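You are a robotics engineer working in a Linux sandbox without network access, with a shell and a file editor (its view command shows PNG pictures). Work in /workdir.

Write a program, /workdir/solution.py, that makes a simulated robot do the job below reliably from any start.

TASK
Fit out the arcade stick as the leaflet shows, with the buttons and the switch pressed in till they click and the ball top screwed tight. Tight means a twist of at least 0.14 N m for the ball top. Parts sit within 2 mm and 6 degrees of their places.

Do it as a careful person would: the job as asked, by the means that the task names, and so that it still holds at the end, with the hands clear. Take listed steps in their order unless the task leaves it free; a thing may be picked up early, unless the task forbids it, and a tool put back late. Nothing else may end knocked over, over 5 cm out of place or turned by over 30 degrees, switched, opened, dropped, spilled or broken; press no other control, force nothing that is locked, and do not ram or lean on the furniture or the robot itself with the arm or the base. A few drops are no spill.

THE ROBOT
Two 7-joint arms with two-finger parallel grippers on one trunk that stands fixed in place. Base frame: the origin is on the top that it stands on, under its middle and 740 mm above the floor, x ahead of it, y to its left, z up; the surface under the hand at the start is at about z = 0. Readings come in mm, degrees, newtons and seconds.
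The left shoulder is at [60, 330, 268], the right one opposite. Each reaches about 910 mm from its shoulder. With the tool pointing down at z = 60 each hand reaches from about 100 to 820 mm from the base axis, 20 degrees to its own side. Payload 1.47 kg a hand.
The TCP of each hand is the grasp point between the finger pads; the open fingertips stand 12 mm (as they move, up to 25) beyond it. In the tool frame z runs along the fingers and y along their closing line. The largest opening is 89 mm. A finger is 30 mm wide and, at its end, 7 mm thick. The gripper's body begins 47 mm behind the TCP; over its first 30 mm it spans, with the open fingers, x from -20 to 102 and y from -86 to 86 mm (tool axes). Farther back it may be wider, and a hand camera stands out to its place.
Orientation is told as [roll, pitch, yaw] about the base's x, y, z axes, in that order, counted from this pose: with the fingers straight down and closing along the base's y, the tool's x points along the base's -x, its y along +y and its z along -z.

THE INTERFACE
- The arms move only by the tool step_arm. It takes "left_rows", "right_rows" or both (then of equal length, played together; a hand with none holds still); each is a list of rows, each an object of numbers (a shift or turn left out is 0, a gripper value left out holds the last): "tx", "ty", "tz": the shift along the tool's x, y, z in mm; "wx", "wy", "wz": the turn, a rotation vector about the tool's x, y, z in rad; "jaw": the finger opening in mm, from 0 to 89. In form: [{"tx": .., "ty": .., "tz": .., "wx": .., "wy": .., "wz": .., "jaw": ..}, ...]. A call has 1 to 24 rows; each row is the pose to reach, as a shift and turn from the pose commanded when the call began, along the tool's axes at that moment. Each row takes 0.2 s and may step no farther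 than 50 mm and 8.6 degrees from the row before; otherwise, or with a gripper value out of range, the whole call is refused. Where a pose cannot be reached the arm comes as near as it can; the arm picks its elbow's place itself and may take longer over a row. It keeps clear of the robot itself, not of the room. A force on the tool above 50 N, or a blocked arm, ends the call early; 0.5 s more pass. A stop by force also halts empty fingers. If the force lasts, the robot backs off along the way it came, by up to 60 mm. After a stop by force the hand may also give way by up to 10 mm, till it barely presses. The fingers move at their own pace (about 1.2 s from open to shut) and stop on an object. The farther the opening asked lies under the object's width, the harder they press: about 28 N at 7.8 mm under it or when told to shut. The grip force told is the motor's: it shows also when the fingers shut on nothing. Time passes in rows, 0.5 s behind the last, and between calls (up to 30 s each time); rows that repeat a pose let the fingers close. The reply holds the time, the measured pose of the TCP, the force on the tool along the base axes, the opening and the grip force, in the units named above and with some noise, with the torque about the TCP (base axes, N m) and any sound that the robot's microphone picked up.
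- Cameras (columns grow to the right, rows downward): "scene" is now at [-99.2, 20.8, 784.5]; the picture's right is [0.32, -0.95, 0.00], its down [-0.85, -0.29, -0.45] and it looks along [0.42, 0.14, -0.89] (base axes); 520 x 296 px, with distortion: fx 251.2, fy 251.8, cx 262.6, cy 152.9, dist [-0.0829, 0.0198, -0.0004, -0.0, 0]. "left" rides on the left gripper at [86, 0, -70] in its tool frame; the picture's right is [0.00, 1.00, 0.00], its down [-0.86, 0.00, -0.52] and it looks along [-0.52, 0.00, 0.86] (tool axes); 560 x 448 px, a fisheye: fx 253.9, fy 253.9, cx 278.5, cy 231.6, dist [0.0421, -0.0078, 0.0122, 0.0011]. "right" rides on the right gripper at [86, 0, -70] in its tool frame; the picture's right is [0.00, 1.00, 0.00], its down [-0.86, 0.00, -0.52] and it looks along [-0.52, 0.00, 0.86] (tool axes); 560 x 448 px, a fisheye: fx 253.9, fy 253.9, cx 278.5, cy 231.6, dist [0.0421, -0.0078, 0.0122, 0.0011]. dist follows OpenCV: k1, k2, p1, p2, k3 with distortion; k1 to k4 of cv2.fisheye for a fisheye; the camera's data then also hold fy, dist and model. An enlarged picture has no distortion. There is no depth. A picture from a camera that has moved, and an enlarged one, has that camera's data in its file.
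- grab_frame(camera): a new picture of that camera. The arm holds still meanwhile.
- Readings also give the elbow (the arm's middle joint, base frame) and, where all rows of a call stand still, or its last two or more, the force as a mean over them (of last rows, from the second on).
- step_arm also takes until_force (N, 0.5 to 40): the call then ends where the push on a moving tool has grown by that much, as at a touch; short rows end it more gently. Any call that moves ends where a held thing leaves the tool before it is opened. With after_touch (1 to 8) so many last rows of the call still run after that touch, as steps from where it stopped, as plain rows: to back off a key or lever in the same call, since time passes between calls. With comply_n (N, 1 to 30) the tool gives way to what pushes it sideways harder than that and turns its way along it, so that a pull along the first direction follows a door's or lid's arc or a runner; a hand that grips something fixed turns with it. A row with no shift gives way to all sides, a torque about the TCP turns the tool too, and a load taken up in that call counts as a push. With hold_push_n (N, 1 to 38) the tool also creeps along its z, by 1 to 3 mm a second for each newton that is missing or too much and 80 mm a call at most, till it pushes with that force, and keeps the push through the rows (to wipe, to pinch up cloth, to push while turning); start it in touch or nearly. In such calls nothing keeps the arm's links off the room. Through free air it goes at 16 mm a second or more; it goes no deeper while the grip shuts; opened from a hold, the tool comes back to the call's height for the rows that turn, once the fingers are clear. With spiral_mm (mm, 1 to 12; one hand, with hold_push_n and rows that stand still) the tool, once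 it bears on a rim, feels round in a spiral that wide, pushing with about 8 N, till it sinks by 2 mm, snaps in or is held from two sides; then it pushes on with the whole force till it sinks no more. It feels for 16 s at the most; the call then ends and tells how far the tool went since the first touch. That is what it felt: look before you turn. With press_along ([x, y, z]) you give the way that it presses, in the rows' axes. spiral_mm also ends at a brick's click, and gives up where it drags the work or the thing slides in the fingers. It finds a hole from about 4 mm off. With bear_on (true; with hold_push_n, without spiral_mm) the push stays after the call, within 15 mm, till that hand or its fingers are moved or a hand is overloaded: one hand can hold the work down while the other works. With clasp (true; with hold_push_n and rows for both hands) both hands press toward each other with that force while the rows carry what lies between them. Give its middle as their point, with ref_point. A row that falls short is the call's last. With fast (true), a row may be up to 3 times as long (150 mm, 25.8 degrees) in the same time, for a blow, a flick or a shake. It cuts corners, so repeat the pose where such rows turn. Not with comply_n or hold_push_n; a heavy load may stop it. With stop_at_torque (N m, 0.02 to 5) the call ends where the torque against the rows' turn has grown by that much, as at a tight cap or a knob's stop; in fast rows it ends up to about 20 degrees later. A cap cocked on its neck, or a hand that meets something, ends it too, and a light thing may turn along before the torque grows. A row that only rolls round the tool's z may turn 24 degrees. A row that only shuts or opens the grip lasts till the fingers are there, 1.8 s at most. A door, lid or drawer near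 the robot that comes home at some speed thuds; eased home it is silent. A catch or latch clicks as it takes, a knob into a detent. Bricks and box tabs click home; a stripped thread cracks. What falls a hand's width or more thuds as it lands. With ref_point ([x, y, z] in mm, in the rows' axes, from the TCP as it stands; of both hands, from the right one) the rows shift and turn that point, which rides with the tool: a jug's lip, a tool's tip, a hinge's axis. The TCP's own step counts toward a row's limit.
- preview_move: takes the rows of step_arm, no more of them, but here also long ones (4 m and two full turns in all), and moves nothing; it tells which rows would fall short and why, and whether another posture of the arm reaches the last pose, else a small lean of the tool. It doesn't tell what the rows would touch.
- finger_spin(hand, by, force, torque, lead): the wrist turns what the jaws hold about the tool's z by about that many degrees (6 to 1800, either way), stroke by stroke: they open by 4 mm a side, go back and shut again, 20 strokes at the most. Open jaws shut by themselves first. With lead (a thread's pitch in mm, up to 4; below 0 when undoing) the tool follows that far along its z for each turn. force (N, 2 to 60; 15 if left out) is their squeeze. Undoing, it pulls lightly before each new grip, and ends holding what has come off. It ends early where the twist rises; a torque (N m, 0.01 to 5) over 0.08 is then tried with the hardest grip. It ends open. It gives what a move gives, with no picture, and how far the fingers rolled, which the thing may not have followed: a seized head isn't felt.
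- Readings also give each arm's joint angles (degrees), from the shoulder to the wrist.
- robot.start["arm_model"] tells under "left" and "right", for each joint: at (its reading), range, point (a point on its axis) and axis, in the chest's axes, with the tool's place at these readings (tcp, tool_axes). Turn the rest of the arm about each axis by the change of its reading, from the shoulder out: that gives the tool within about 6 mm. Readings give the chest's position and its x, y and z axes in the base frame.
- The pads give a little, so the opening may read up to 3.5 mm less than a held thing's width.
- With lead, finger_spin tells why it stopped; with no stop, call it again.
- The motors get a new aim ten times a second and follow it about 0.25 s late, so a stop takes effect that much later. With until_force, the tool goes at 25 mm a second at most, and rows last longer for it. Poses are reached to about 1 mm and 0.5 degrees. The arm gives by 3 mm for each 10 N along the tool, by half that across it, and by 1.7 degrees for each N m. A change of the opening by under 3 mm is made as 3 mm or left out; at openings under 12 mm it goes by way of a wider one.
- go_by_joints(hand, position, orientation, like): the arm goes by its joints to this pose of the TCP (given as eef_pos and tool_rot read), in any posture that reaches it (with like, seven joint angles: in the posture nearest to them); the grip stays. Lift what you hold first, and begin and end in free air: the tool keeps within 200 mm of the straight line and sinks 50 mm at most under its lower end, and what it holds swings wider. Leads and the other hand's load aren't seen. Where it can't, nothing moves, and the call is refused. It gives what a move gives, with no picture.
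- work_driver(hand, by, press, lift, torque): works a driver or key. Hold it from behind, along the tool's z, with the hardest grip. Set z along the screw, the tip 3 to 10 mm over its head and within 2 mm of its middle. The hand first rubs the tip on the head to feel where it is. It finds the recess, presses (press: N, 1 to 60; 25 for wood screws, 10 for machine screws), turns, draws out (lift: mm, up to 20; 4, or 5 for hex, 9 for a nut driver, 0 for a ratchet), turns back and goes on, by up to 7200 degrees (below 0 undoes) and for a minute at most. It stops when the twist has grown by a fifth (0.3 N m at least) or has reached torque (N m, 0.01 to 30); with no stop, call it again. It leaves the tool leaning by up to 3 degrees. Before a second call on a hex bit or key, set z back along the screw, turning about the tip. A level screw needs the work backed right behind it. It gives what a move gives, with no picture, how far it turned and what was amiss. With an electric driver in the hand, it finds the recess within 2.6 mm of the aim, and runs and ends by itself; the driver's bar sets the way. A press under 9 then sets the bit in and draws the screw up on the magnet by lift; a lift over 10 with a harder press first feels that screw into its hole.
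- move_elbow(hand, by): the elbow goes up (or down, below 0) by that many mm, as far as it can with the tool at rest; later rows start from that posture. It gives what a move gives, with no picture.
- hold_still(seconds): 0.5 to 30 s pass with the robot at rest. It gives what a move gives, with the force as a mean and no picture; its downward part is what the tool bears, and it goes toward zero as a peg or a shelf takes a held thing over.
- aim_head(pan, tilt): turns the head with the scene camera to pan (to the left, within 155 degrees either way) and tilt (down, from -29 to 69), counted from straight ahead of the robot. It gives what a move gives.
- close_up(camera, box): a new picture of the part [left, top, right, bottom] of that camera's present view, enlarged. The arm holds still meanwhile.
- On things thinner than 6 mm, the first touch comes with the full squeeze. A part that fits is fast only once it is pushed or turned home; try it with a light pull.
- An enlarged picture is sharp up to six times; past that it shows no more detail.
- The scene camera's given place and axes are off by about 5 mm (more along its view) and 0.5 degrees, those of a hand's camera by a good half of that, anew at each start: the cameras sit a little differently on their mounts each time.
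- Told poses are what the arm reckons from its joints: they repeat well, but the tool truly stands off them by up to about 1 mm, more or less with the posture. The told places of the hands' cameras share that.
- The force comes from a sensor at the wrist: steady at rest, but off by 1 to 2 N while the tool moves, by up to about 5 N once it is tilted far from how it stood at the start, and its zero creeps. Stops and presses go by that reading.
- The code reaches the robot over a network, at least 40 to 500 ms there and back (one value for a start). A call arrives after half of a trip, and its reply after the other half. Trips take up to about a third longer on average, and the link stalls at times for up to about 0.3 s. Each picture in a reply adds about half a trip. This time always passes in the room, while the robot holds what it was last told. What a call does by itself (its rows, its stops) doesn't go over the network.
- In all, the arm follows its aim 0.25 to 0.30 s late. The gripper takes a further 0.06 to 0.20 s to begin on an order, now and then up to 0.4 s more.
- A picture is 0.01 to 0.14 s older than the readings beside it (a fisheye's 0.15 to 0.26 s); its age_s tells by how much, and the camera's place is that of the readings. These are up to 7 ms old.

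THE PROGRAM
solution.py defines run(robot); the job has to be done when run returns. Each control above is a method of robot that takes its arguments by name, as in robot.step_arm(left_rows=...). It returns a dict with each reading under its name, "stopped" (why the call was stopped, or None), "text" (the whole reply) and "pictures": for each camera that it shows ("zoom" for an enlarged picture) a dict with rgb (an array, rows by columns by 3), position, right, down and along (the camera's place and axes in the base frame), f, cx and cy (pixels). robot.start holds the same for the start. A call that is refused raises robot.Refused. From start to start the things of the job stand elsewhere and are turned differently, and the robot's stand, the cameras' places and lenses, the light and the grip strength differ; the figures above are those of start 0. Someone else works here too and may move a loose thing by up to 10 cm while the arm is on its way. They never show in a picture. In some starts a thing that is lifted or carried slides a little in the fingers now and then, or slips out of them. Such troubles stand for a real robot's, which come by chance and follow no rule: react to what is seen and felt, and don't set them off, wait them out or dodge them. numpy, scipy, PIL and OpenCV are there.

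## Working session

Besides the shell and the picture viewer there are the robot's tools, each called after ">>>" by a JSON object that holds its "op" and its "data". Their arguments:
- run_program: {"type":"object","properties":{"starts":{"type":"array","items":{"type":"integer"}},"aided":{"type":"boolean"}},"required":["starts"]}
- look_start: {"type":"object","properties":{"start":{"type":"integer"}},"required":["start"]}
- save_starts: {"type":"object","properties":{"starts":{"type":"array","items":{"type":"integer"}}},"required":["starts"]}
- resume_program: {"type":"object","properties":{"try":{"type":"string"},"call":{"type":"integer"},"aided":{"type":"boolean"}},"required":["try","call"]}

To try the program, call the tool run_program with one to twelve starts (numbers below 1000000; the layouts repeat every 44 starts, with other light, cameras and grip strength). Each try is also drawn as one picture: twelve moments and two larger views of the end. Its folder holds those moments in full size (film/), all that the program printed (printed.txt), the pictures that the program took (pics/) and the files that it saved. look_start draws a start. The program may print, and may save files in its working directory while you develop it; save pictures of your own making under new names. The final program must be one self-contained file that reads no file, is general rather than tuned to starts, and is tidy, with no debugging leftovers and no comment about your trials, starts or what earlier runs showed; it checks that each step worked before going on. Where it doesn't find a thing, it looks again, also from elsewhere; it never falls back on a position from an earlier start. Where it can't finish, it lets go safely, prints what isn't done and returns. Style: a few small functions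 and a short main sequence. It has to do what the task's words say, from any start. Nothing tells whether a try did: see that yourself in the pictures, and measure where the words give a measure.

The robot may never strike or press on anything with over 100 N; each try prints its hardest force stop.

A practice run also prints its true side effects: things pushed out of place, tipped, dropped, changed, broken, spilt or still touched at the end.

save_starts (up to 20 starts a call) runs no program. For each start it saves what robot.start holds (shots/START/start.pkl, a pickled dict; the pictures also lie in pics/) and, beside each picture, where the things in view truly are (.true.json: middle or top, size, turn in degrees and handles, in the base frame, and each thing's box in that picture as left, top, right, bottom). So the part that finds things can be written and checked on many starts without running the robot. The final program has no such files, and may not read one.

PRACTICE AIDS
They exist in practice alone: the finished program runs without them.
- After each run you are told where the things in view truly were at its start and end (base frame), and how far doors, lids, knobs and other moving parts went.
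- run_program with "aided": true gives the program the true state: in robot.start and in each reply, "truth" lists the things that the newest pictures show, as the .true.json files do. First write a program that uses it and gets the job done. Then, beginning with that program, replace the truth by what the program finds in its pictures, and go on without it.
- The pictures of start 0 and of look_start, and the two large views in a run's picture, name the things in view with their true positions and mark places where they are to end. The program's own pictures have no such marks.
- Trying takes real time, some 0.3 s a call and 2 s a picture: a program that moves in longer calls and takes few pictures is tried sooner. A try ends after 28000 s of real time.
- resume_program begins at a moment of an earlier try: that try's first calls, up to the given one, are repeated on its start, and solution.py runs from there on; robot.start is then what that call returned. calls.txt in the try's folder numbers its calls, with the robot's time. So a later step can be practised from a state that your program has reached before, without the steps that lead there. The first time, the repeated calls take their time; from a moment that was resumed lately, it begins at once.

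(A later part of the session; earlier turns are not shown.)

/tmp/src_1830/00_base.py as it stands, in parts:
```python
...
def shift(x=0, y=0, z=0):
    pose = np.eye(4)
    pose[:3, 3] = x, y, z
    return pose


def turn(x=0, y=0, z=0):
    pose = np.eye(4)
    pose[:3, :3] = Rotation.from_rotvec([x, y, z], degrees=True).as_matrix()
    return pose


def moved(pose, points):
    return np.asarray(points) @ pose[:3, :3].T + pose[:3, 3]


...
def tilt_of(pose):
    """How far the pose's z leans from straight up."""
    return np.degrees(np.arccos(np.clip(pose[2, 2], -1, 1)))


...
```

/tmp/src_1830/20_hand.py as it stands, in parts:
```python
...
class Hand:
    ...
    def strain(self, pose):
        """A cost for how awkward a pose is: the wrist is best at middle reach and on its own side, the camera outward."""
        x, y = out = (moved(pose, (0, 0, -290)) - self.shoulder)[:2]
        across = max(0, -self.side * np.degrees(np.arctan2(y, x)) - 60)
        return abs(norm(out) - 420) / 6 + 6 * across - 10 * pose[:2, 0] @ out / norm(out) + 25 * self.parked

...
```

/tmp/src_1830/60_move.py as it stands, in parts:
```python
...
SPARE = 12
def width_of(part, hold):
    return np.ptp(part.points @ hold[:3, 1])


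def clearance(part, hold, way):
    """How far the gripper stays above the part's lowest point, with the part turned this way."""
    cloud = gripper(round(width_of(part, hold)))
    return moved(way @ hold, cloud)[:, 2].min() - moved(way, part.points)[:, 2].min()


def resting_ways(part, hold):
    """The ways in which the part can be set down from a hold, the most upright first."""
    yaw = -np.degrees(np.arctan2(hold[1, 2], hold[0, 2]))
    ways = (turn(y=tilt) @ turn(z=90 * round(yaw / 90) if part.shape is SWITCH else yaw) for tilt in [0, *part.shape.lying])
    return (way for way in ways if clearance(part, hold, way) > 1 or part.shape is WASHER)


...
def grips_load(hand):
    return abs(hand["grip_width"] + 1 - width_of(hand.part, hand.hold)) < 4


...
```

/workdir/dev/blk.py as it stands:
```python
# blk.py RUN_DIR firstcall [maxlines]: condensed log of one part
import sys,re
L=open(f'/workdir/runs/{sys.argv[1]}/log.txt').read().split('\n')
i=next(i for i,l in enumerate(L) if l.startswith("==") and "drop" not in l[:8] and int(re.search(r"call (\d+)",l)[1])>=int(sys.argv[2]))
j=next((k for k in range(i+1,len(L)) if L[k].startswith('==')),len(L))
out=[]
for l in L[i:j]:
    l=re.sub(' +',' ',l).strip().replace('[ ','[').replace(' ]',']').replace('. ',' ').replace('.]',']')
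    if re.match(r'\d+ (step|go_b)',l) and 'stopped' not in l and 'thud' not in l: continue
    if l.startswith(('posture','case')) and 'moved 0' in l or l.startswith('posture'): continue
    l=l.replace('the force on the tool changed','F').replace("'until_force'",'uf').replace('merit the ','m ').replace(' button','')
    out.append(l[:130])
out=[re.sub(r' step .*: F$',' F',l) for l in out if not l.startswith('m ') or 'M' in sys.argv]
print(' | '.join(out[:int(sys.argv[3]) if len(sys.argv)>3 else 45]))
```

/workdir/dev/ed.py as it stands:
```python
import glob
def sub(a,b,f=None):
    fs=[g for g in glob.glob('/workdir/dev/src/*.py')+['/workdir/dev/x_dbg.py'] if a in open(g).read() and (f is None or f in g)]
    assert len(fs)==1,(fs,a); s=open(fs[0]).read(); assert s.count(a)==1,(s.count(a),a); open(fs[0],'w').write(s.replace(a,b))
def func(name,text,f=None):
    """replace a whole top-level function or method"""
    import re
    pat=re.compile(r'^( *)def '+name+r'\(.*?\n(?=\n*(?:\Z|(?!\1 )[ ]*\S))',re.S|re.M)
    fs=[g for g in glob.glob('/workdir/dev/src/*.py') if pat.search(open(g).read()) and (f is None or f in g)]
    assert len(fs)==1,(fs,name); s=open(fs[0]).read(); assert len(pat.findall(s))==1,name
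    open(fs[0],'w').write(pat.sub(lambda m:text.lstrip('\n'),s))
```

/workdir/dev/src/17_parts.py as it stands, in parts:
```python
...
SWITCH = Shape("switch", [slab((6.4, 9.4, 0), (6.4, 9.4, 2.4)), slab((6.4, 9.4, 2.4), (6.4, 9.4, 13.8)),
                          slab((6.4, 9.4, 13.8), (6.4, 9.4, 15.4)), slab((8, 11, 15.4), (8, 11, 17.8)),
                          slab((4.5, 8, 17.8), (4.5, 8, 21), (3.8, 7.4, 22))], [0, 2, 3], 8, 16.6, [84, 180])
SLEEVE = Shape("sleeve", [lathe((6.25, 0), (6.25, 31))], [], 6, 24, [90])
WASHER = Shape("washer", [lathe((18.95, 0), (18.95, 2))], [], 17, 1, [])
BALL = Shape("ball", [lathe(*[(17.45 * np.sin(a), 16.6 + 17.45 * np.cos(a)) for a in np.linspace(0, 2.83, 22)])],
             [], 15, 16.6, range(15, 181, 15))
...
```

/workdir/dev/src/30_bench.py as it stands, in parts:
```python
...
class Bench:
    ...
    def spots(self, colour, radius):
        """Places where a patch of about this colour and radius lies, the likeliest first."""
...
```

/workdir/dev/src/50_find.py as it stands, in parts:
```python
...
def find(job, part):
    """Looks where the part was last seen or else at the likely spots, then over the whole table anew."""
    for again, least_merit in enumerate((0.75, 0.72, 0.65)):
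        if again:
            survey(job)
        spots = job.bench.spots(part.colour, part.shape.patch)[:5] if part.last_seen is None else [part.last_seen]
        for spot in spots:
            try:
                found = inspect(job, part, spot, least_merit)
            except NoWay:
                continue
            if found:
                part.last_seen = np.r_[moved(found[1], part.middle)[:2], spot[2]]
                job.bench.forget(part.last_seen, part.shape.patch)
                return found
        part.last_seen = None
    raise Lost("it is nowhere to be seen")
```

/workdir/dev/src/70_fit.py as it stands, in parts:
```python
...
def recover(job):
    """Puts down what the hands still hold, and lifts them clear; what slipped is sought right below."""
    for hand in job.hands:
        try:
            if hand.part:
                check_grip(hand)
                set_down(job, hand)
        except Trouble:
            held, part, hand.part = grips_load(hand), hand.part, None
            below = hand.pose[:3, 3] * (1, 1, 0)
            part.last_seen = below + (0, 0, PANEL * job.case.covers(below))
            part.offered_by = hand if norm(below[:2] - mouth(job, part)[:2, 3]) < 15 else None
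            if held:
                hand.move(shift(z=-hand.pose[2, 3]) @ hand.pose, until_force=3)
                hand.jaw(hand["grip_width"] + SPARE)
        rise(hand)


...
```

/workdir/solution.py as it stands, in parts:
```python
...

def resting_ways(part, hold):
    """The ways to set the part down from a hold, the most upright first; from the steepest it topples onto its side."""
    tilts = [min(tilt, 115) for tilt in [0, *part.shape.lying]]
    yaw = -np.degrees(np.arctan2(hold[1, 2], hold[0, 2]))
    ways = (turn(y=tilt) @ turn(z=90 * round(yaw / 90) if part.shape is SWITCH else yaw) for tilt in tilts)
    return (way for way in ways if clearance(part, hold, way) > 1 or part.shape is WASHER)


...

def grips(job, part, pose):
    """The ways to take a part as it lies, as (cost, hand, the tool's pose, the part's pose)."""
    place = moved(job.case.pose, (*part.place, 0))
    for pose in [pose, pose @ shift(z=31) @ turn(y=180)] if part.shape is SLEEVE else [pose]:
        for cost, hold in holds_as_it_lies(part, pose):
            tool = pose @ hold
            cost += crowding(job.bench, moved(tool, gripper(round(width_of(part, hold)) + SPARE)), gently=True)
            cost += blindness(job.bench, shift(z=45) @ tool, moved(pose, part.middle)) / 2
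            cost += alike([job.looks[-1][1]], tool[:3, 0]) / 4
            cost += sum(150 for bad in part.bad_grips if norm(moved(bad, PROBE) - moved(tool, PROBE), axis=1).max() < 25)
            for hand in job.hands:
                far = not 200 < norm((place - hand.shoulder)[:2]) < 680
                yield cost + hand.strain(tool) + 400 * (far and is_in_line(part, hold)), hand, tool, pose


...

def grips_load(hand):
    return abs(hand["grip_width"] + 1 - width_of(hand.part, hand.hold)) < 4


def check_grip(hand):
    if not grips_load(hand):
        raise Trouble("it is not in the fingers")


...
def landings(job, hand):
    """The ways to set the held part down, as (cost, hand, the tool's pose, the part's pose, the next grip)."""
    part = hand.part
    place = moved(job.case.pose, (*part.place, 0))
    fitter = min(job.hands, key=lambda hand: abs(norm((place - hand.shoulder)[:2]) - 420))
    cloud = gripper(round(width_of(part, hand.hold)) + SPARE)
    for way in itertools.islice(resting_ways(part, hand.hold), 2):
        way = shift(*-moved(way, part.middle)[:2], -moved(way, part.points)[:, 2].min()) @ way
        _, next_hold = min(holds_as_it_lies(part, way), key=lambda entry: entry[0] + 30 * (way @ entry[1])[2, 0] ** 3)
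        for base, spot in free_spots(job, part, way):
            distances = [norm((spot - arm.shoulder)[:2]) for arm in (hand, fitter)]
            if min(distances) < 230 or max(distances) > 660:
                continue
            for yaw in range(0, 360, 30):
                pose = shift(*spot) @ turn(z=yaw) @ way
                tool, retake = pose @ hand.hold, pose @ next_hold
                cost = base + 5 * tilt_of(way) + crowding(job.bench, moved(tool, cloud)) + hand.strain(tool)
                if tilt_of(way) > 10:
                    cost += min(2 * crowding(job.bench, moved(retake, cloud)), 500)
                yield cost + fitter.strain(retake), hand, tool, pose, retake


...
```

```bash
cd /workdir && python - <<'EOF'
import sys; sys.path.insert(0,'/workdir/dev')
from ed import *
sub('def resting_ways(part, hold):','def resting_ways(part, hold, least_clearance=1):')
sub('if clearance(part, hold, way) > 1 or part.shape is WASHER)','if clearance(part, hold, way) > least_clearance or part.shape is WASHER)')
sub('itertools.islice(resting_ways(part, hand.hold), 2)','itertools.islice(resting_ways(part, hand.hold, -2), 2)')
sub('''            if min(distances) < 230 or max(distances) > 660:
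''','''            if min(distances) < 230 or max(distances) > 660 or norm((spot - part.last_seen)[:2]) < 50:
''')
sub('''def grips(job, part, pose):''','''def guises(part, pose):
    """The poses by which a part can be taken, as (cost, pose): the sleeve's ends are alike, and the ball is round."""
    yield 0, pose
    if part.shape is SLEEVE:
        yield 0, pose @ shift(z=31) @ turn(y=180)
    if part.shape is BALL and tilt_of(pose) > 5:
        yield 1500, shift(*moved(pose, part.middle) - part.middle)


def grips(job, part, seen):''')
sub('''    for pose in [pose, pose @ shift(z=31) @ turn(y=180)] if part.shape is SLEEVE else [pose]:
''','''    for base, pose in guises(part, seen):
''')
sub('yield cost + hand.strain(tool) + 400 * (far','yield base + cost + hand.strain(tool) + 400 * (far')
sub('''            held, part, hand.part = grips_load(hand), hand.part, None
''','''            part, hand.part = hand.part, None
''')
sub('''            if held:
''','''            if hand["grip_width"] > width_of(part, hand.hold) - SPARE + 3:
''')
sub('''def grips_load(hand):
    return abs(hand["grip_width"] + 1 - width_of(hand.part, hand.hold)) < 4


def check_grip(hand):
    if not grips_load(hand):
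''','''def check_grip(hand):
    if abs(hand["grip_width"] + 1 - width_of(hand.part, hand.hold)) > 4:
''')
sub('''        spots = job.bench.spots(part.colour, part.shape.patch)[:5] if part.last_seen is None else [part.last_seen]
''','''        spots = job.bench.spots(part.colour, part.shape.patch)[:5] if part.last_seen is None else [part.last_seen]
        if again and part.shape is SWITCH:
            spots += job.bench.spots("black", part.shape.patch)[:5]  # upside down, it shows little else
''')
EOF
for a in "17 453" "8 253" "8 1111" "1 93" "1 255" "8 91"; do set -- $a; python dev/blk.py 032_start$1 $2 300 | tr '|' '\n' | grep "==\|picked\|!\|survey\|None" | sed 's/hold \[[^]]*\]//; s/ w .*//; s/survey.*/S/; s/inspect \([0-9]*\).*None/\1none/; s/picked/p/' | tr '\n' '|' | tr -s ' ' | cut -c1-1100; echo; echo; done
```

```text
== the yellow large call 455 t=842 | p 468 right t0.3 lean 2| ! 468 set_down no hand gets there | ! 468 set_down no hand gets there | p 484 right t0.2 lean 3| ! 484 set_down no hand gets there | ! 484 set_down no hand gets there | p 505 left t0.4 lean 1| p 525 left t54.9 lean 40| p 543 left t119.8 lean 27| ! 547 move it slipped out of the fingers | 552none | S| p 611 left t0.3 lean 1| ! 611 set_down no hand gets there | ! 611 set_down no hand gets there | p 627 left t0.2 lean 1| ! 627 set_down no hand gets there | ! 627 set_down no hand gets there | p 643 left t0.3 lean 1| ! 643 set_down no hand gets there | ! 643 set_down no hand gets there | p 659 left t0.1 lean 1| ! 659 set_down no hand gets there | ! 659 set_down no hand gets there | p 675 left t0.2 lean 1| ! 675 set_down no hand gets there | ! 675 set_down no hand gets there | p 691 left t0.2 lean 1| ! 691 set_down no hand gets there | ! 691 set_down no hand gets there | p 707 left t0.1 lean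 1| p 728 left t89.9 lean 16| p 749 left t119.7 lean 25| p 768 left t179.7 lean 0|


== the blue large call 255 t=425 | 259none | S| p 315 left t0.1 lean 0| ! 315 set_down no hand gets there | ! 315 set_down no hand gets there | p 331 left t0.4 lean 1| ! 331 set_down no hand gets there | ! 331 set_down no hand gets there | p 347 left t0.2 lean 1| ! 347 set_down no hand gets there | ! 347 set_down no hand gets there | p 365 left t0.3 lean 2| ! 365 set_down no hand gets there | ! 365 set_down no hand gets there | p 381 left t0.3 lean 0| ! 381 set_down no hand gets there | ! 381 set_down no hand gets there | p 397 left t0.1 lean 0| ! 397 set_down no hand gets there | ! 397 set_down no hand gets there | p 413 left t0.2 lean 1| ! 413 set_down no hand gets there | ! 413 set_down no hand gets there | p 431 left t0.3 lean 3| p 455 right t119.9 lean 28| p 489 right t179.6 lean 0| ! short 503 right [319.5 140.7 155] [319.6 139.1 144.1]|


== the black washer call 1113 t=1944 | ! 1132 pick_up it is not in the fingers | ! 1157 move it slipped out of the fingers | ! 1179 pick_up it is not in the fingers | ! 1203 pick_up it is not in the fingers | ! 1260 move it slipped out of the fingers | p 1286 right t142.0 lean 38|


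== the blue large call 95 t=152 | 99none | S| ! 153 confirm it is not as it first seemed | 158none | S| p 214 left t89.8 lean 5| p 232 left t120.1 lean 24| p 250 left t179.8 lean 0|


== the blue large call 257 t=411 | 261none | S| p 322 left t0.3 lean 6| ! 322 set_down no hand gets there | ! 322 set_down no hand gets there | p 338 left t0.3 lean 6| ! 338 set_down no hand gets there | ! 338 set_down no hand gets there | p 354 left t0.3 lean 5| ! 354 set_down no hand gets there | ! 354 set_down no hand gets there | p 372 left t0.2 lean 6| p 397 left t120.0 lean 25| p 419 left t179.7 lean 0| ! short 434 left [295.8 -32.6 155] [295.5 -32.1 146.8]|


== the blue large call 93 t=146 | 102none | S| p 160 left t0.1 lean 1| ! 160 set_down no hand gets there | ! 160 set_down no hand gets there | p 176 left t0.2 lean 1| ! 176 set_down no hand gets there | ! 176 set_down no hand gets there | p 192 left t0.1 lean 2| ! 192 set_down no hand gets there | ! 192 set_down no hand gets there | p 208 left t0.4 lean 1| p 226 left t120.1 lean 25| p 250 right t179.7 lean 0|
```

```bash
cd /workdir && ls dev dev/src && wc -l dev/src/*.py && cat dev/x_cfg.py && cat dev/build.sh
```

```text
dev:
an.py
blk.py
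build.sh
ed.py
geo.py
kin0.py
lg.sh
lib.py
mont.py
motion0.py
pp.sh
set.pkl
src
t_a.py
t_b.py
t_case.py
t_dims.py
t_eval.py
t_grip.py
t_log.py
t_map.py
t_mask.py
t_plan.py
t_raw.py
t_rec.py
t_set.py
t_show.py
t_spots.py
t_stat.py
t_stat2.py
t_where.py
tr.py
x_cfg.py
x_data.py
x_dbg.py
x_dead.py
x_drop.py
x_exp.py
x_ids.py
x_survey.py

dev/src:
00_base.py
10_view.py
15_case.py
17_parts.py
20_hand.py
30_bench.py
40_route.py
50_find.py
60_move.py
70_fit.py
   71 dev/src/00_base.py
  164 dev/src/10_view.py
   90 dev/src/15_case.py
  180 dev/src/17_parts.py
  185 dev/src/20_hand.py
  112 dev/src/30_bench.py
   97 dev/src/40_route.py
  100 dev/src/50_find.py
  216 dev/src/60_move.py
  220 dev/src/70_fit.py
 1435 total

CFG = {1: [4, 5, 0, 1, 12], 3: [6, 7, 2, 0, -12, 13], 7: [8, 9, 3, 0, 12, 14], 8: [10, 11, 1, 12, 13, 14], 17: [4, 6, 0, 2, 14], 19: [5, 7, 3, 0, 12]}
BUDGET = 1700
DROP, SEED = (0, 1), 1
#!/bin/bash
# build.sh [extra files]: library + extras -> solution.py
cd /workdir; cat dev/src/*.py "$@" > solution.py; python -m py_compile solution.py && wc -l solution.py
```

```bash
cd /workdir && cat dev/src/00_base.py dev/src/10_view.py dev/src/15_case.py
```

```text
"""Fits out the arcade stick as its leaflet shows.

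Lengths are in mm and angles in degrees. A pose is a 4 x 4 matrix in the base frame.
"""
import itertools
from collections import namedtuple
from functools import cached_property, lru_cache

import cv2
import numpy as np
from numpy.linalg import inv, norm
from scipy.spatial.transform import Rotation


class Trouble(Exception):
    """A step did not go as planned."""


class NoWay(Trouble):
    """An arm cannot get to where it should go."""


class Lost(Exception):
    """A thing cannot be found."""


# ---------------------------------------------------------------- geometry

def shift(x=0, y=0, z=0):
    pose = np.eye(4)
    pose[:3, 3] = x, y, z
    return pose


def turn(x=0, y=0, z=0):
    pose = np.eye(4)
    pose[:3, :3] = Rotation.from_rotvec([x, y, z], degrees=True).as_matrix()
    return pose


def moved(pose, points):
    return np.asarray(points) @ pose[:3, :3].T + pose[:3, 3]


def spin_of(pose):
    """The pose's turn as a rotation vector."""
    return Rotation.from_matrix(pose[:3, :3]).as_rotvec(degrees=True)


def tilt_of(pose):
    """How far the pose's z leans from straight up."""
    return np.degrees(np.arccos(np.clip(pose[2, 2], -1, 1)))


def standing(point, axis):
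    """The pose at a point with its z along an axis and its y level."""
    x, y, z = axis
    return shift(*point) @ turn(z=np.degrees(np.arctan2(y, x))) @ turn(y=np.degrees(np.arctan2(np.hypot(x, y), z)))


def box(xs, ys, zs):
    return np.array(list(itertools.product(xs, ys, zs)), float)


def lathe(*profile, count=48):
    """Points on the rings (radius, height) of a round piece."""
    angles = np.linspace(0, 2 * np.pi, count, endpoint=False)
    return np.array([(r * np.cos(a), r * np.sin(a), z) for r, z in profile for a in angles])


DOWN = turn(y=180)


# ---------------------------------------------------------------- pictures

# Each colour as (log red / green, log blue / green), once the table's colour is balanced to TABLE_RGB.
TINTS = {"table": (-0.18, 0.02), "tray": (0.15, -0.29), "grey": (0.015, 0), "white": (0.025, -0.07),
         "blue": (-0.38, 0.45), "purple": (0.28, 0.3), "red": (0.8, -0.1), "orange": (0.62, -0.68),
         "yellow": (0.18, -0.85), "green": (-0.55, -0.45)}
COLOURS = [*TINTS, "black"]
TABLE_RGB = np.array([0.83, 1, 1.015])
CAMERA = (86, 0, -70)


def camera_pose(tool, picture):
    """The camera's axes as the picture tells them; its place is reckoned from the tool's, so that the two agree."""
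    pose = shift(*moved(tool, CAMERA))
    pose[:3, :3] = np.transpose([picture[key] for key in ("right", "down", "along")])
    return pose


def project(lens, points):
    """Array positions (column, row) of points given in the camera's frame."""
    x, y, z = np.moveaxis(points, -1, 0)
    scale = 1 / np.maximum(z, 1e-3)
    if lens.get("model") == "fisheye":
        radius = np.hypot(x, y) + 1e-9
        angle = np.minimum(np.arctan2(radius, z), 1.5)
        scale = angle * np.polyval([*lens["dist"][::-1], 1], angle ** 2) / radius
    return np.stack([lens["f"] * x * scale + lens["cx"], lens.get("fy", lens["f"]) * y * scale + lens["cy"]], -1) - 0.5


def sample(image, pixels):
    return cv2.remap(image, pixels.astype(np.float32), None, cv2.INTER_LINEAR)


def blur(image, sigma):
    return cv2.GaussianBlur(image.astype(np.float32), (0, 0), sigma)


def white_balance(views):
    """Gains that give the table its standard colour in these pictures."""
    rgb = np.concatenate([view.rgb.reshape(-1, 3) for view in views])
    rgb = rgb[rgb[:, 1] > 60]
    red, _, blue = ratios = (rgb / rgb[:, 1:2]).T
    return TABLE_RGB / np.median(ratios[:, (red > 0.55) & (red < 0.92) & (abs(blue - 1) < 0.25)], axis=1)


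class View:
    """A picture from a hand's camera; the gripper and any further convex pieces hide what is behind them."""

    def __init__(self, hand, picture, hiding=()):
        self.hand, self.picture, self.told = hand, picture, camera_pose(hand.pose, picture)
        self.rgb = blur(picture["rgb"], 0.7)
        body = box(np.linspace(-20, 20, 5), np.linspace(-90, 90, 9), (-45, -70))
        self.hiding = [*(moved(hand.pose, piece) for piece in [body, *fingers(hand["grip_width"])]), *hiding]

    @property
    def pose(self):
        return self.told @ self.hand.mount

    def pixels(self, points):
        return project(self.picture, moved(inv(self.pose), points))

    def scale(self, point):
        """Pixels to the mm at a point."""
        return self.picture["f"] / norm(point - self.pose[:3, 3], axis=-1)

    @cached_property
    def tints(self):
        """Each pixel's number in COLOURS, however dark it is."""
        red, green, blue = np.moveaxis(np.log(self.rgb * self.hand.gains + 8), -1, 0)
        return np.argmin([(red - green - a) ** 2 + (blue - green - b) ** 2 for a, b in TINTS.values()], axis=0)

    @cached_property
    def labels(self):
        """The same, with black for what is dark and dull."""
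        dull = self.rgb.min(axis=2) > 0.6 * self.rgb.max(axis=2) - 10
        return np.where(dull & (self.light < 0.42), COLOURS.index("black"), self.tints)

    @cached_property
    def light(self):
        """Each pixel's brightness, as a share of the picture's lighter parts'."""
        value = self.rgb.max(axis=2)
        return value / np.percentile(value, 75)

    @cached_property
    def tones(self):
        """The picture in which edges are sought: in a close-up, those in the dark count for more."""
        return self.rgb if self.picture.get("model") == "fisheye" else 20 * np.sqrt(self.rgb)

    def tinted(self, *colours):
        return np.isin(self.tints, list(map(COLOURS.index, colours)))

    @cached_property
    def in_sight(self):
        """1 where the picture shows the room, 0 where it shows what hides it or nothing."""
        sight = np.ones(self.rgb.shape[:2], np.float32)
        for piece in self.hiding:
            pixels = self.pixels(piece[moved(inv(self.pose), piece)[:, 2] > 5])
            if len(pixels):
                cv2.fillConvexPoly(sight, cv2.convexHull(np.clip(pixels, -1e4, 1e4).astype(np.int32)), 0)
        rows, columns = np.indices(sight.shape)
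        sight[np.hypot(columns - self.picture["cx"], rows - self.picture["cy"]) > 1.1 * self.picture["f"]] = 0
        return cv2.erode(sight, np.ones((9, 9)), borderValue=0)

    def shows(self, pixels):
        return sample(self.in_sight, np.reshape(pixels, (1, -1, 2)))[0] > 0.5


def trace(view, mask, pixels, normals, reach):
    """Seeks, along each normal, the sharp edge where the mask ends; gives the places and which were found."""
    steps = np.arange(-reach - 2.5, reach + 2.6, 0.25)
    places = pixels[:, None] + steps[:, None] * normals[:, None]
    rgb, inside = sample(view.tones, places), sample(mask, places)
    score = norm(rgb[:, 13:-7] - rgb[:, 7:-13], axis=2) * (1 - 0.5 * (steps[10:-10] / reach) ** 2)
    gate = (inside[:, :-20] + 0.12) * (1 - 0.75 * inside[:, 20:])
    score *= cv2.dilate(gate, np.ones((1, 9)))
    best = score.argmax(axis=1)
    within = (np.abs(places - np.divide(mask.shape[::-1], 2)) < np.divide(mask.shape[::-1], 2) - 1).all(axis=(1, 2))
    return places[np.arange(len(best)), best + 10], within & (score.max(axis=1) > 2)


def twist(values):
    return shift(*values[:3]) @ turn(*values[3:6])


def fit(thing, views, pose, spread, reaches, axes=None):
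    """Moves a thing's pose till its outline lies on the edges in the views.

    spread tells how far each shift and turn (along axes) may be off; six more values free the camera's
    mount too. Gives the pose and the share of the outline that is borne out.
    """
    spread, mount = np.array(spread, float), views[0].hand.mount
    frame = np.eye(4) if axes is None else axes.copy()
    frame[:3, 3] = moved(pose, thing.middle)
    masks, values = [thing.mask(view) for view in views], np.zeros(len(spread))

    def placed(values):
        if len(values) > 6:
            views[0].hand.mount = mount @ twist((values * spread)[6:])
        return frame @ twist(values * spread) @ inv(frame) @ pose

    def misses(values):
        at = placed(values)
        return np.concatenate([((view.pixels(moved(at, points)) - edge) * normals).sum(axis=1)
                               for view, points, normals, edge in found])

    for reach in reaches:
        found, count = [], 0
        for view, mask in zip(views, masks):
            at, scale = placed(values), view.scale(frame[:3, 3])
            points, normals = thing.outline(view, at)
            if len(points):
                edge, good = trace(view, mask, view.pixels(moved(at, points)), normals, max(reach * scale, 1.5))
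                found.append((view, points[good], normals[good] / scale, edge[good]))
                count += len(points)
        if sum(len(points) for _, points, _, _ in found) < 10:
            return placed(values), 0
        for _ in range(4):
            miss = misses(values)
            slopes = np.array([misses(values + nudge) - miss for nudge in 0.01 * np.eye(len(values))]) / 0.01
            weighted = slopes * 6000 / count / (1 + (4 * miss / reach) ** 2)
            values = values - np.linalg.solve(weighted @ slopes.T + np.eye(len(values)), weighted @ miss + values)
    return placed(values), np.sum(np.abs(misses(values)) < reaches[-1] / 2) / count


# ---------------------------------------------------------------- the case

PANEL = 55
SHAFT, SHAFT_TOP = (-12, 88), 92
SLOT, SLOT_HALF = (66, 112), (7, 10)
SMALL_HOLES = [(68, -24), (68, -62), (68, -100)]
FAR_HOLES = [(6, -2), (20, -41), (20, -80), (14, -119)]
NEAR_HOLES = [(-35, -2), (-21, -41), (-21, -80), (-27, -119)]
PLACES = [SLOT, *SMALL_HOLES, *FAR_HOLES, *NEAR_HOLES, SHAFT]


def circle(centre, radius):
    """Points round a dark disc on the panel, with their outward directions."""
    outward = lathe((1, 0), count=32)
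    return np.c_[outward * radius + (*centre, PANEL), outward]


def oblong(centre, half, count=8):
    """The same for a dark oblong."""
    sides = np.array([p for s in (1, -1) for t in np.linspace(-0.8, 0.8, count) for p in ((s, t, 0), (t, s, 0))])
    return np.c_[sides * (*half, 0) + (*centre, PANEL), np.trunc(sides)]


class Case:
    """The case: its pose, and the dark openings and rim of its panel."""
    middle = (0, 0, PANEL)

    def __init__(self):
        self.pose = None
        self.openings = {hole: circle(hole, 12.1 if hole in SMALL_HOLES else 15.1)
                         for hole in SMALL_HOLES + FAR_HOLES + NEAR_HOLES}
        self.openings.update({SLOT: oblong(SLOT, SLOT_HALF), SHAFT: circle(SHAFT, 11)})

    def covers(self, points, margin=0):
        return (np.abs(moved(inv(self.pose), points)[..., :2]) < np.add((95, 145), margin)).all(axis=-1)

    def filled(self, or_open=False):
        """The shaft's place and those that have their parts; with or_open, the open ones too."""
        return [moved(self.pose, (*place, PANEL)) for place in PLACES if or_open or place == SHAFT or place not in self.openings]

    @staticmethod
    def mask(view):
        value = view.rgb.mean(axis=2)
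        return (value < 0.6 * cv2.dilate(value, np.ones((7, 7)))).astype(np.float32)

    def outline(self, view, pose):
        rim = oblong((0, 0), (91.1, 141.3), 30) * (1, 1, 1, -1, -1, 1)
        points, outward = np.hsplit(np.vstack([rim, *self.openings.values()]), 2)
        pixels = view.pixels(moved(pose, points))
        normals = view.pixels(moved(pose, points + outward)) - pixels
        along = view.pixels(moved(pose, points + np.cross(outward, (0, 0, 1)))) - pixels
        along /= norm(along, axis=1, keepdims=True)
        normals -= along * (normals * along).sum(axis=1, keepdims=True)
        seen = view.shows(pixels)
        return points[seen], (normals / norm(normals, axis=1, keepdims=True))[seen]

    def search(self, view):
        """The pose at which the panel best matches a wide picture."""
        cell, cells = 4, np.moveaxis(np.mgrid[-100:700:4, -500:600:4, PANEL:PANEL + 1], 0, -1)[:, :, 0]
        plan = sample(blur(view.rgb.mean(axis=2), 0.7), view.pixels(cells))
        picture = np.full((360, 360), 0.4, np.float32)
        picture[89:271, 39:321] = 1
        picture[97:115, 39:321] = 0.5
        for edge in self.openings.values():
            cv2.fillConvexPoly(picture, cv2.convexHull((edge[:, 1::-1] + 180).astype(np.int32)), 0)
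        matches = []
        for yaw in range(-180, 180, 5):
            turned = cv2.warpAffine(picture, cv2.getRotationMatrix2D((180, 180), yaw, 1), (360, 360), borderValue=0.4)
            template = cv2.resize(turned, None, fx=1 / cell, fy=1 / cell, interpolation=cv2.INTER_AREA)
            _, score, _, (column, row) = cv2.minMaxLoc(cv2.matchTemplate(plan, template, cv2.TM_CCOEFF_NORMED))
            matches.append((score, shift(*(cells[row, column, :2] + 178)) @ turn(z=yaw)))
        return max(matches, key=lambda match: match[0])[1]

    def find(self, views):
        """Finds the case afresh in any of these wide pictures."""
        fits = [fit(self, [view], self.search(view), [5, 5, 3, 0.5, 0.5, 3], [8, 4, 2, 1.5]) for view in views]
        pose, share = max(fits, key=lambda result: result[1])
        if share < 0.55:
            raise Trouble("the case is not to be seen")
        self.pose = shift(*pose[:2, 3]) @ turn(z=spin_of(pose)[2])

    def follow(self, view):
        """Measures the case anew from near by; tells how far it stands from where it stood."""
        before = self.pose
        self.pose, share = fit(self, [view], before, [3, 3, 0, 0, 0, 1], [5, 3, 1.5, 1])
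        if share < 0.55:
            self.find([view])
        return norm((self.pose - before)[:2, 3])
```

```bash
cd /workdir && cat dev/src/17_parts.py dev/src/20_hand.py
```

```text
# ---------------------------------------------------------------- the parts

# A shape is a stack of convex pieces, of which the trim is not of the part's colour. patch: its radius seen
# from above; waist: the height at which it is gripped; lying: the tilts at which it rests, besides upright.
Shape = namedtuple("Shape", "name pieces trim patch waist lying")


def button(name, r):
    pieces = [lathe((r - 1.8, 0), (r, 1.8), (r, 6.8)), lathe((r, 6.8), (r, 7.8)), lathe((r, 7.8), (r, 19)),
              lathe((r + 1.8, 19), (r + 1.8, 21.2), (r + 1.2, 22)),
              lathe((r - 2.5, 22), (r - 2.5, 25.5), (r - 3.1, 26), (r / 3, 27))]
    return Shape(name, pieces, [1], r, 20.5, [85, 180])


def slab(*sections):
    """The corners of the oblongs (half depth, half width, height) of a square piece."""
    return np.vstack([box((-x, x), (-y, y), [z]) for x, y, z in sections])


LARGE, SMALL = button("large button", 14.7), button("small button", 11.7)
SWITCH = Shape("switch", [slab((6.4, 9.4, 0), (6.4, 9.4, 2.4)), slab((6.4, 9.4, 2.4), (6.4, 9.4, 13.8)),
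                          slab((6.4, 9.4, 13.8), (6.4, 9.4, 15.4)), slab((8, 11, 15.4), (8, 11, 17.8)),
                          slab((4.5, 8, 17.8), (4.5, 8, 21), (3.8, 7.4, 22))], [0, 2, 3], 8, 16.6, [84, 180])
SLEEVE = Shape("sleeve", [lathe((6.25, 0), (6.25, 31))], [], 6, 24, [90])
WASHER = Shape("washer", [lathe((18.95, 0), (18.95, 2))], [], 17, 1, [])
BALL = Shape("ball", [lathe(*[(17.45 * np.sin(a), 16.6 + 17.45 * np.cos(a)) for a in np.linspace(0, 2.83, 22)])],
             [], 15, 16.6, range(15, 181, 15))
TABLE_SPREAD = (3, 3, 1.5, 3.5, 3.5, 8)
SLIPS = [(0, 1, 2, 0, 0, 0), (0, 1, 2, 0, 6, 0), (2, 1, 2, 0, 6, 0)]


class Part:
    """A loose part and its place on the case. Its frame has z up along its axis, from the middle of its foot."""

    def __init__(self, shape, colour, place):
        self.shape, self.colour, self.place = shape, colour, place
        self.points = np.vstack(shape.pieces)
        self.middle = np.array([0, 0, shape.waist if shape is BALL else self.points[:, 2].max() / 2])
        self.yaws = range(0, 360, 90 if shape is SWITCH else 15)
        self.last_seen, self.bad_grips, self.offered_by = None, [], None

    def __str__(self):
        return f"the {self.colour} {self.shape.name}"

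    def mask(self, view):
        """Where a view shows the part's colour; glare is bridged, thin dark lines are left out."""
        mask = view.tinted(self.colour, *["purple"] * (self.colour in ("blue", "red")))
        if self.colour == "white":
            _, green, blue = np.moveaxis(view.rgb * view.hand.gains + 8, -1, 0)
            mask = (mask | view.tinted("tray") & (blue / green > 0.7 + 0.14 * view.light)) & (view.light > 0.2)
        if self.colour == "black":
            glare = self.shape is WASHER and (view.tinted("grey") * view.in_sight).mean() < 0.3
            mask = view.light < np.where(view.tinted("grey", "white"), 2 if glare else 0.5, 0.33)
        if self.shape is not SWITCH:
            mask = grown(grown(opened(mask, 2), 20), -20)
        if self.shape.trim:
            value = view.rgb.max(axis=2)
            mask &= value > 0.8 * cv2.morphologyEx(value, cv2.MORPH_CLOSE, disc(12))
        return blur(mask, 1)

    def paint(self, view, pose):
        """A picture of the pieces' numbers (-1 for none), and their outlines as points and as pixels."""
        image, hulls = np.full(view.rgb.shape[:2], -1, np.int16), {}
        level = moved(inv(pose), view.pose[:3, 3])[2]
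        gaps = [max(piece[:, 2].min() - level, level - piece[:, 2].max()) for piece in self.shape.pieces]
        for number in np.argsort(gaps)[::-1]:
            pixels = np.clip(view.pixels(moved(pose, self.shape.pieces[number])), -1e4, 1e4)
            order = cv2.convexHull(np.float32(pixels), returnPoints=False).ravel()
            cv2.fillConvexPoly(image, np.int32(pixels[order] * 16), int(number), shift=4)
            hulls[number] = self.shape.pieces[number][[*order, order[0]]], pixels[[*order, order[0]]]
        return image, hulls

    def coloured(self, numbers):
        return (numbers >= 0) & ~np.isin(numbers, self.shape.trim)

    def outline(self, view, pose):
        """Points along the border of the part's colour, and their outward directions in the picture."""
        image, hulls = self.paint(view, pose)
        found = []
        for number, (corners, pixels) in hulls.items():
            sides = np.diff(pixels, axis=0)
            lengths = norm(sides, axis=1) + 1e-9
            index = np.interp(np.arange(0, lengths.sum(), 5), np.r_[0, np.cumsum(lengths)], np.arange(len(pixels)))
            side = index.astype(int)
            points = corners[side] + np.diff(corners, axis=0)[side] * (index - side)[:, None]
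            normals = (sides[:, ::-1] * (1, -1) / lengths[:, None])[side]
            pixels = view.pixels(moved(pose, points))
            inner, outer = cv2.remap(image, np.float32([pixels - 1.5 * normals, pixels + 2 * normals]), None, cv2.INTER_NEAREST)
            border = (inner == number) & (self.coloured(inner) != self.coloured(outer)) & view.shows(pixels)
            found.append(np.c_[points, normals * (-1 if number in self.shape.trim else 1)][border])
        return np.hsplit(np.vstack(found), [3])

    def match(self, view, mask, pose):
        """Slides the part, at its height, onto the patch of its colour: (score, pose)."""
        inner, patch = (cv2.resize(np.float32(image), None, fx=0.25, fy=0.25, interpolation=cv2.INTER_AREA)
                        for image in (self.coloured(self.paint(view, pose)[0]), mask * view.in_sight))
        kernel = 1.6 * inner - 0.6 * cv2.dilate(inner, disc(30 if self.shape is SWITCH else 8))
        scores = cv2.matchTemplate(np.pad(patch, 45), kernel / (inner.sum() + 1), cv2.TM_CCORR)
        _, score, _, best = cv2.minMaxLoc(scores)
        centre, *aside = view.pixels(moved(pose, self.middle) + [(0, 0, 0), (1, 0, 0), (0, 1, 0)])
        return score, shift(*np.linalg.solve(np.transpose(aside - centre), 4 * np.subtract(best, 45))) @ pose

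    def refine(self, views, pose, spread=TABLE_SPREAD, axes=None):
        spread = np.multiply(spread, [1, 1, 1, *[self.shape is not BALL] * 3])
        fitted, share = fit(self, views, pose, spread, [2, 1.5, 1, 0.6], axes)
        unseen_roll = 0 if self.shape is SWITCH else spin_of(inv(pose) @ fitted)[2]
        return fitted @ turn(z=-unseen_roll), share

    def merit(self, pose, share):
        """A fit's share, less something for an unlikely way to rest."""
        odd = min(abs(tilt_of(pose) - tilt) for tilt in [0, *self.shape.lying])
        return share - min(odd, 15) / 100 - 0.03 * (tilt_of(pose) > 135 and self.shape is not BALL)

    def guesses(self, view, near, tilts):
        """The poses at these tilts that best match the colour in a close-up of a place, as (score, pose)."""
        mask, square, guesses = self.mask(view), self.shape is SWITCH, []
        for tilt in tilts:
            yaws = range(0, 360 if tilt % 180 else 180 if square else 1, 15)
            for yaw, roll in itertools.product(yaws, (0, 90) if square and tilt % 180 else (0,)):
                way = turn(z=yaw) @ turn(y=tilt) @ turn(z=roll)
                foot = (*moved(way, self.middle)[:2], moved(way, self.points)[:, 2].min())
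                guesses.append(self.match(view, mask, shift(*near - foot) @ way))
        guesses = guesses[:1] + sorted(guesses[1:-1], key=lambda guess: -guess[0])[:6] + guesses[1:][-1:]
        return [guess for guess in guesses if guess[0] > 0.3]

    def recognise(self, view, near):
        """The part's pose in a close-up of a place, lying any way up or cocked, and that pose's merit."""
        fits = [(None, 0, 0)]
        resting, cocked = [0, *self.shape.lying], [25, 50, 125, 150]
        for tilts in {"ball": [[0]], "washer": [[0]], "sleeve": [resting]}.get(self.shape.name, [resting, cocked]):
            for score, guess in self.guesses(view, near, tilts):
                pose, share = self.refine([view], guess)
                fits.append((pose, self.merit(pose, share), score))
            pose, merit, _ = max(fits, key=lambda entry: entry[1] + entry[2] / 2)
            if merit > 0.78:
                break
        return pose, merit

    def confirm(self, first, second, pose):
        """Betters the pose seen in a first view with a second one."""
        def at_crossing(other):
            middles = np.array([moved(pose, self.middle), moved(other, self.middle)])
            rays = middles - [first.pose[:3, 3], second.pose[:3, 3]]
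            across = np.array([1.003 * np.eye(3) - np.outer(ray, ray) / (ray @ ray) for ray in rays])
            return shift(*np.linalg.solve(across.sum(axis=0), np.einsum("nij,nj->i", across, middles)) - middles[1]) @ other

        slid = self.match(second, self.mask(second), pose)[1]
        again, share = max((self.refine([second], guess) for guess in (pose, slid, at_crossing(slid))), key=lambda result: result[1])
        if share < 0.5 or again[:3, 2] @ pose[:3, 2] < 0.97:
            raise Trouble("it is not as it first seemed")
        both, joint_share = self.refine([first, second], at_crossing(again))
        return both if joint_share > 0.7 * share else again

    def squared(self, pose):
        """The pose without a lean that is too slight to be sure of; a round part's with its y level."""
        if tilt_of(pose) < 5:
            way = turn(z=np.degrees(np.arctan2(pose[1, 0], pose[0, 0])))
        else:
            way = shift(*-pose[:3, 3]) @ pose if self.shape is SWITCH else standing((0, 0, 0), pose[:3, 2])
        return shift(*moved(pose, self.middle)) @ way @ shift(*-self.middle)

    def with_bore(self, view, pose):
        """A ball's pose, turned as the dark bore in a view tells; the very same pose if it shows no bore."""
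        if self.shape is not BALL:
            return pose
        centre = moved(pose, self.middle)
        toward = standing((0, 0, 0), view.pose[:3, 3] - centre)
        x, y = np.mgrid[-1.5:1.5:0.02, -1.5:1.5:0.02]
        angle = np.hypot(x, y)
        directions = moved(toward, np.dstack([x * np.sinc(angle / np.pi), y * np.sinc(angle / np.pi), np.cos(angle)]))
        pixels = view.pixels(centre + 17.1 * directions).astype(np.float32)
        red, shown = sample(view.rgb[..., 0], pixels), (angle < 1.3) & (sample(view.in_sight, pixels) > 0.5)
        darkness = 1 - red / (cv2.morphologyEx(red, cv2.MORPH_CLOSE, disc(36)) + 1)
        _, numbers, stats, _ = cv2.connectedComponentsWithStats(np.uint8(opened((darkness > 0.3) & shown, 8)))
        if len(stats) < 2 or stats[1:, 4].max() < 120:
            return pose
        bore = directions[numbers == 1 + stats[1:, 4].argmax()].mean(axis=0)
        return standing(centre, -bore) @ shift(*-self.middle)


# ---------------------------------------------------------------- the hands

PARKED = np.array([80, 0, -168, 80, 0, 100, 0])
OPEN = 70


def fingertip(opening):
    """How far the fingertips stand beyond the TCP."""
    return np.interp(opening, [0, 13, 27, 50, 70, 89], [24.3, 25.2, 25.2, 22.9, 18.7, 12.3])


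def prism(xs, *sections, spacing=8):
    """Points that fill a piece of the gripper: between xs, through sections (least y, greatest y, z)."""
    def spread(a, b):
        return np.linspace(a, b, int(np.abs(np.subtract(b, a)).max() / spacing) + 2)
    return np.vstack([box(spread(*xs), spread(low, high), [z])
                      for first, second in zip(sections, sections[1:]) for low, high, z in spread(first, second)])


def fingers(opening):
    """The pads and the brackets of the fingers, as convex pieces in the tool's frame."""
    tip, half = fingertip(opening), opening / 2
    pad = prism((-15, 15), (half, half + 7, tip), (half, half + 14, tip - 38))
    bracket = prism((-15, 15), (half, half + 14, tip - 38), (half, half + 38, tip - 56), (half, half + 42, -77))
    return [piece * (1, side, 1) for piece in (pad, bracket) for side in (1, -1)]


HOUSING = np.vstack([prism((-20, 20), (-55, 55, -47), (-55, 55, -77), spacing=12),
                     prism((-40, 40), (-55, 55, -77), (-45, 45, -150), (-45, 45, -290), spacing=20),
                     prism((-62, -40), (-25, 25, -90), (-25, 25, -130), spacing=20),
                     prism((66, 104), (-18, 18, -47), (-18, 18, -95), spacing=12)])


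@lru_cache
def gripper(opening):
    return np.vstack([HOUSING, *fingers(opening)])


def rows_of(steps):
    return [dict(zip(("tx", "ty", "tz", "wx", "wy", "wz"), step)) for step in steps.tolist()]


class Hand:
    """One arm with its gripper and its camera."""

    def __init__(self, robot, name):
        self.robot, self.name, self.reading = robot, name, robot.start
        self.arm = robot.start["arm_model"][name]
        self.side = 1 if name == "left" else -1
        self.shoulder = np.add(self.arm["point"][0], robot.start["chest position"])
        self.lens = robot.start["pictures"][name]
        self.eye = inv(self.pose) @ camera_pose(self.pose, self.lens)
        self.mount, self.gains = np.eye(4), None
        self.part, self.hold, self.clicked = None, None, False

    def __getitem__(self, key):
        return self.reading[f"{self.name}_{key}"]

    @property
    def pose(self):
        pose = shift(*self["eef_pos"])
        pose[:3, :3] = Rotation.from_euler("xyz", self["tool_rot"], degrees=True).as_matrix()
        return pose @ DOWN

    @property
    def parked(self):
        return abs(self["joint angles"][0] + self["joint angles"][2] - PARKED[0] - PARKED[2]) < 10 and self.pose[2, 3] > 400

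    @property
    def load(self):
        """The held part's points in the tool's frame."""
        return moved(inv(self.hold), self.part.points) if self.part else np.empty((0, 3))

    def forward(self, joints):
        """The tool's pose, and the joints' points and axes, at these joint angles."""
        frame, points, axes = shift(*self.robot.start["chest position"]), [], []
        for axis, point, angle in zip(self.arm["axis"], self.arm["point"], np.subtract(joints, self.arm["at"])):
            points.append(moved(frame, point))
            axes.append(frame[:3, :3] @ axis)
            link = np.eye(4)
            link[:3, :3] = cv2.Rodrigues(np.multiply(axis, np.radians(angle)))[0]
            link[:3, 3] = point - link[:3, :3] @ point
            frame = frame @ link
        tool = shift(*self.arm["tcp"])
        tool[:3, :3] = np.transpose(self.arm["tool_axes"])
        return frame @ tool, np.array(points), np.array(axes)

    def solve(self, pose):
        """Joint angles for a pose, elbow up and well inside the joints' ranges, or None."""
        x, y, _ = moved(pose, (0, 0, -200)) - self.shoulder
        joints = np.array([-self.side * np.degrees(np.arctan2(y, x)), 10, 0, 70, 0, 60, 0])
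        low, high = np.transpose(self.arm["range"])
        for count in range(30):
            tool, points, axes = self.forward(joints)
            twist = spin_of(pose @ inv(tool))
            error = np.r_[pose[:3, 3] - tool[:3, 3], 200 * np.radians(twist)]
            if norm(error) < 0.2:
                room = np.minimum(joints - low, high - joints)
                return joints if (room > [15, 10, 0, 6, 40, 10, 20]).all() and joints[3] > 15 else None
            slopes = np.vstack([np.cross(axes, tool[:3, 3] - points).T, 200 * axes.T]) * [1, 1, 0, 1, 1, 1, 1]
            change = np.degrees(slopes.T @ np.linalg.solve(slopes @ slopes.T + 25 * np.eye(6), error))
            joints += change * min(1, 25 / np.abs(change[:6]).max()) if count else np.eye(7)[6] * (twist @ axes[6])
            joints[6] = (joints[6] + 180) % 360 - 180
        return None

    def strain(self, pose):
        """A cost for how awkward a pose is: the wrist is best at middle reach and on its own side, the camera outward."""
        x, y = out = (moved(pose, (0, 0, -290)) - self.shoulder)[:2]
        across = max(0, -self.side * np.degrees(np.arctan2(y, x)) - 60)
        return abs(norm(out) - 420) / 6 + 6 * across - 10 * pose[:2, 0] @ out / norm(out) + 25 * self.parked

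    def forearm(self, joints):
        """Points along the underside of the forearm."""
        elbow, wrist = self.forward(joints)[1][[3, 5]]
        return (np.linspace(elbow, wrist, 8)[:, None] + box((-40, 40), (-40, 40), [-55])).reshape(-1, 3)

    def note(self, reply):
        """Takes in the reply to a move; gives why it was stopped, if it was."""
        self.reading = reply
        self.clicked |= "snap" in str(reply.get("heard"))
        if self.part and "left the tool" in str(reply["stopped"]):
            raise Trouble("it slipped out of the fingers")
        return reply["stopped"]

    def step(self, rows, **options):
        return self.note(self.robot.step_arm(**{f"{self.name}_rows": rows}, **options))

    def rows_to(self, pose, stride=45):
        """Rows along the straight line to a pose."""
        way = inv(self.pose) @ pose
        length, angle = norm(way[:3, 3]), norm(spin_of(way))
        count = int(max(length / stride, angle / 8)) + 1
        return rows_of(np.outer(np.arange(1, count + 1) / count, [*way[:3, 3], *np.radians(spin_of(way))]))

    def move(self, pose, stride=45, **options):
        """Goes straight to a pose; tells whether it got there."""
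        rows = self.rows_to(pose, stride)
        if self.step(rows[:24], **options):
            return False
        return self.move(pose, stride, **options) if len(rows) > 24 else norm((self.pose - pose)[:3, 3]) < 3

    def swing(self, joints, pose=None):
        """Goes by the joints to a posture, or to a pose that lies near it."""
        start = np.array(self["joint angles"])
        stops = np.linspace(start, joints, int(abs((joints - start)[[0, 2]].sum()) / 55) + 2)[1:]
        for stop in stops:
            aim = pose if pose is not None and np.allclose(stop, joints) else self.forward(stop)[0]
            angles = Rotation.from_matrix((aim @ DOWN)[:3, :3]).as_euler("xyz", degrees=True)
            try:
                reply = self.robot.go_by_joints(hand=self.name, position=aim[:3, 3].tolist(),
                                                orientation=angles.tolist(), like=stop.tolist())
            except self.robot.Refused as refusal:
                raise NoWay(str(refusal))
            if self.note(reply):
                raise Trouble(reply["stopped"])

    def go(self, pose):
        """Swings to a pose in free air."""
        joints = self.solve(pose)
        if joints is None:
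            raise NoWay("out of reach")
        self.swing(joints, pose)

    def jaw(self, opening):
        if abs(opening - self["grip_width"]) > 2:
            self.step([{"jaw": float(opening)}] * 2)

    def outward(self, bearing, radius, height):
        """A pose round the shoulder, the tool down and the camera outward; the bearing counts toward the middle."""
        return shift(*self.shoulder[:2]) @ turn(z=-self.side * bearing) @ shift(radius, 0, height) @ turn(z=180) @ DOWN

    def look(self, point=None, radius=0, hiding=()):
        """A picture: all that the camera sees, or a close-up round a point."""
        self.reading = self.robot.hold_still(seconds=0.5)
        if point is None:
            picture = self.robot.grab_frame(camera=self.name)["pictures"][self.name]
            return View(self, picture, [moved(self.pose, self.load)])
        eye = self.pose @ self.eye @ self.mount
        centre = project(self.lens, moved(inv(eye), [point]))[0]
        half = max(40, self.lens["f"] * radius / norm(point - eye[:3, 3]))
        corners = np.clip([centre - half, centre + half], 0, self.lens["rgb"].shape[1::-1])
        reply = self.robot.close_up(camera=self.name, box=corners.astype(int).ravel().tolist())
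        return View(self, reply["pictures"]["zoom"], hiding)
```

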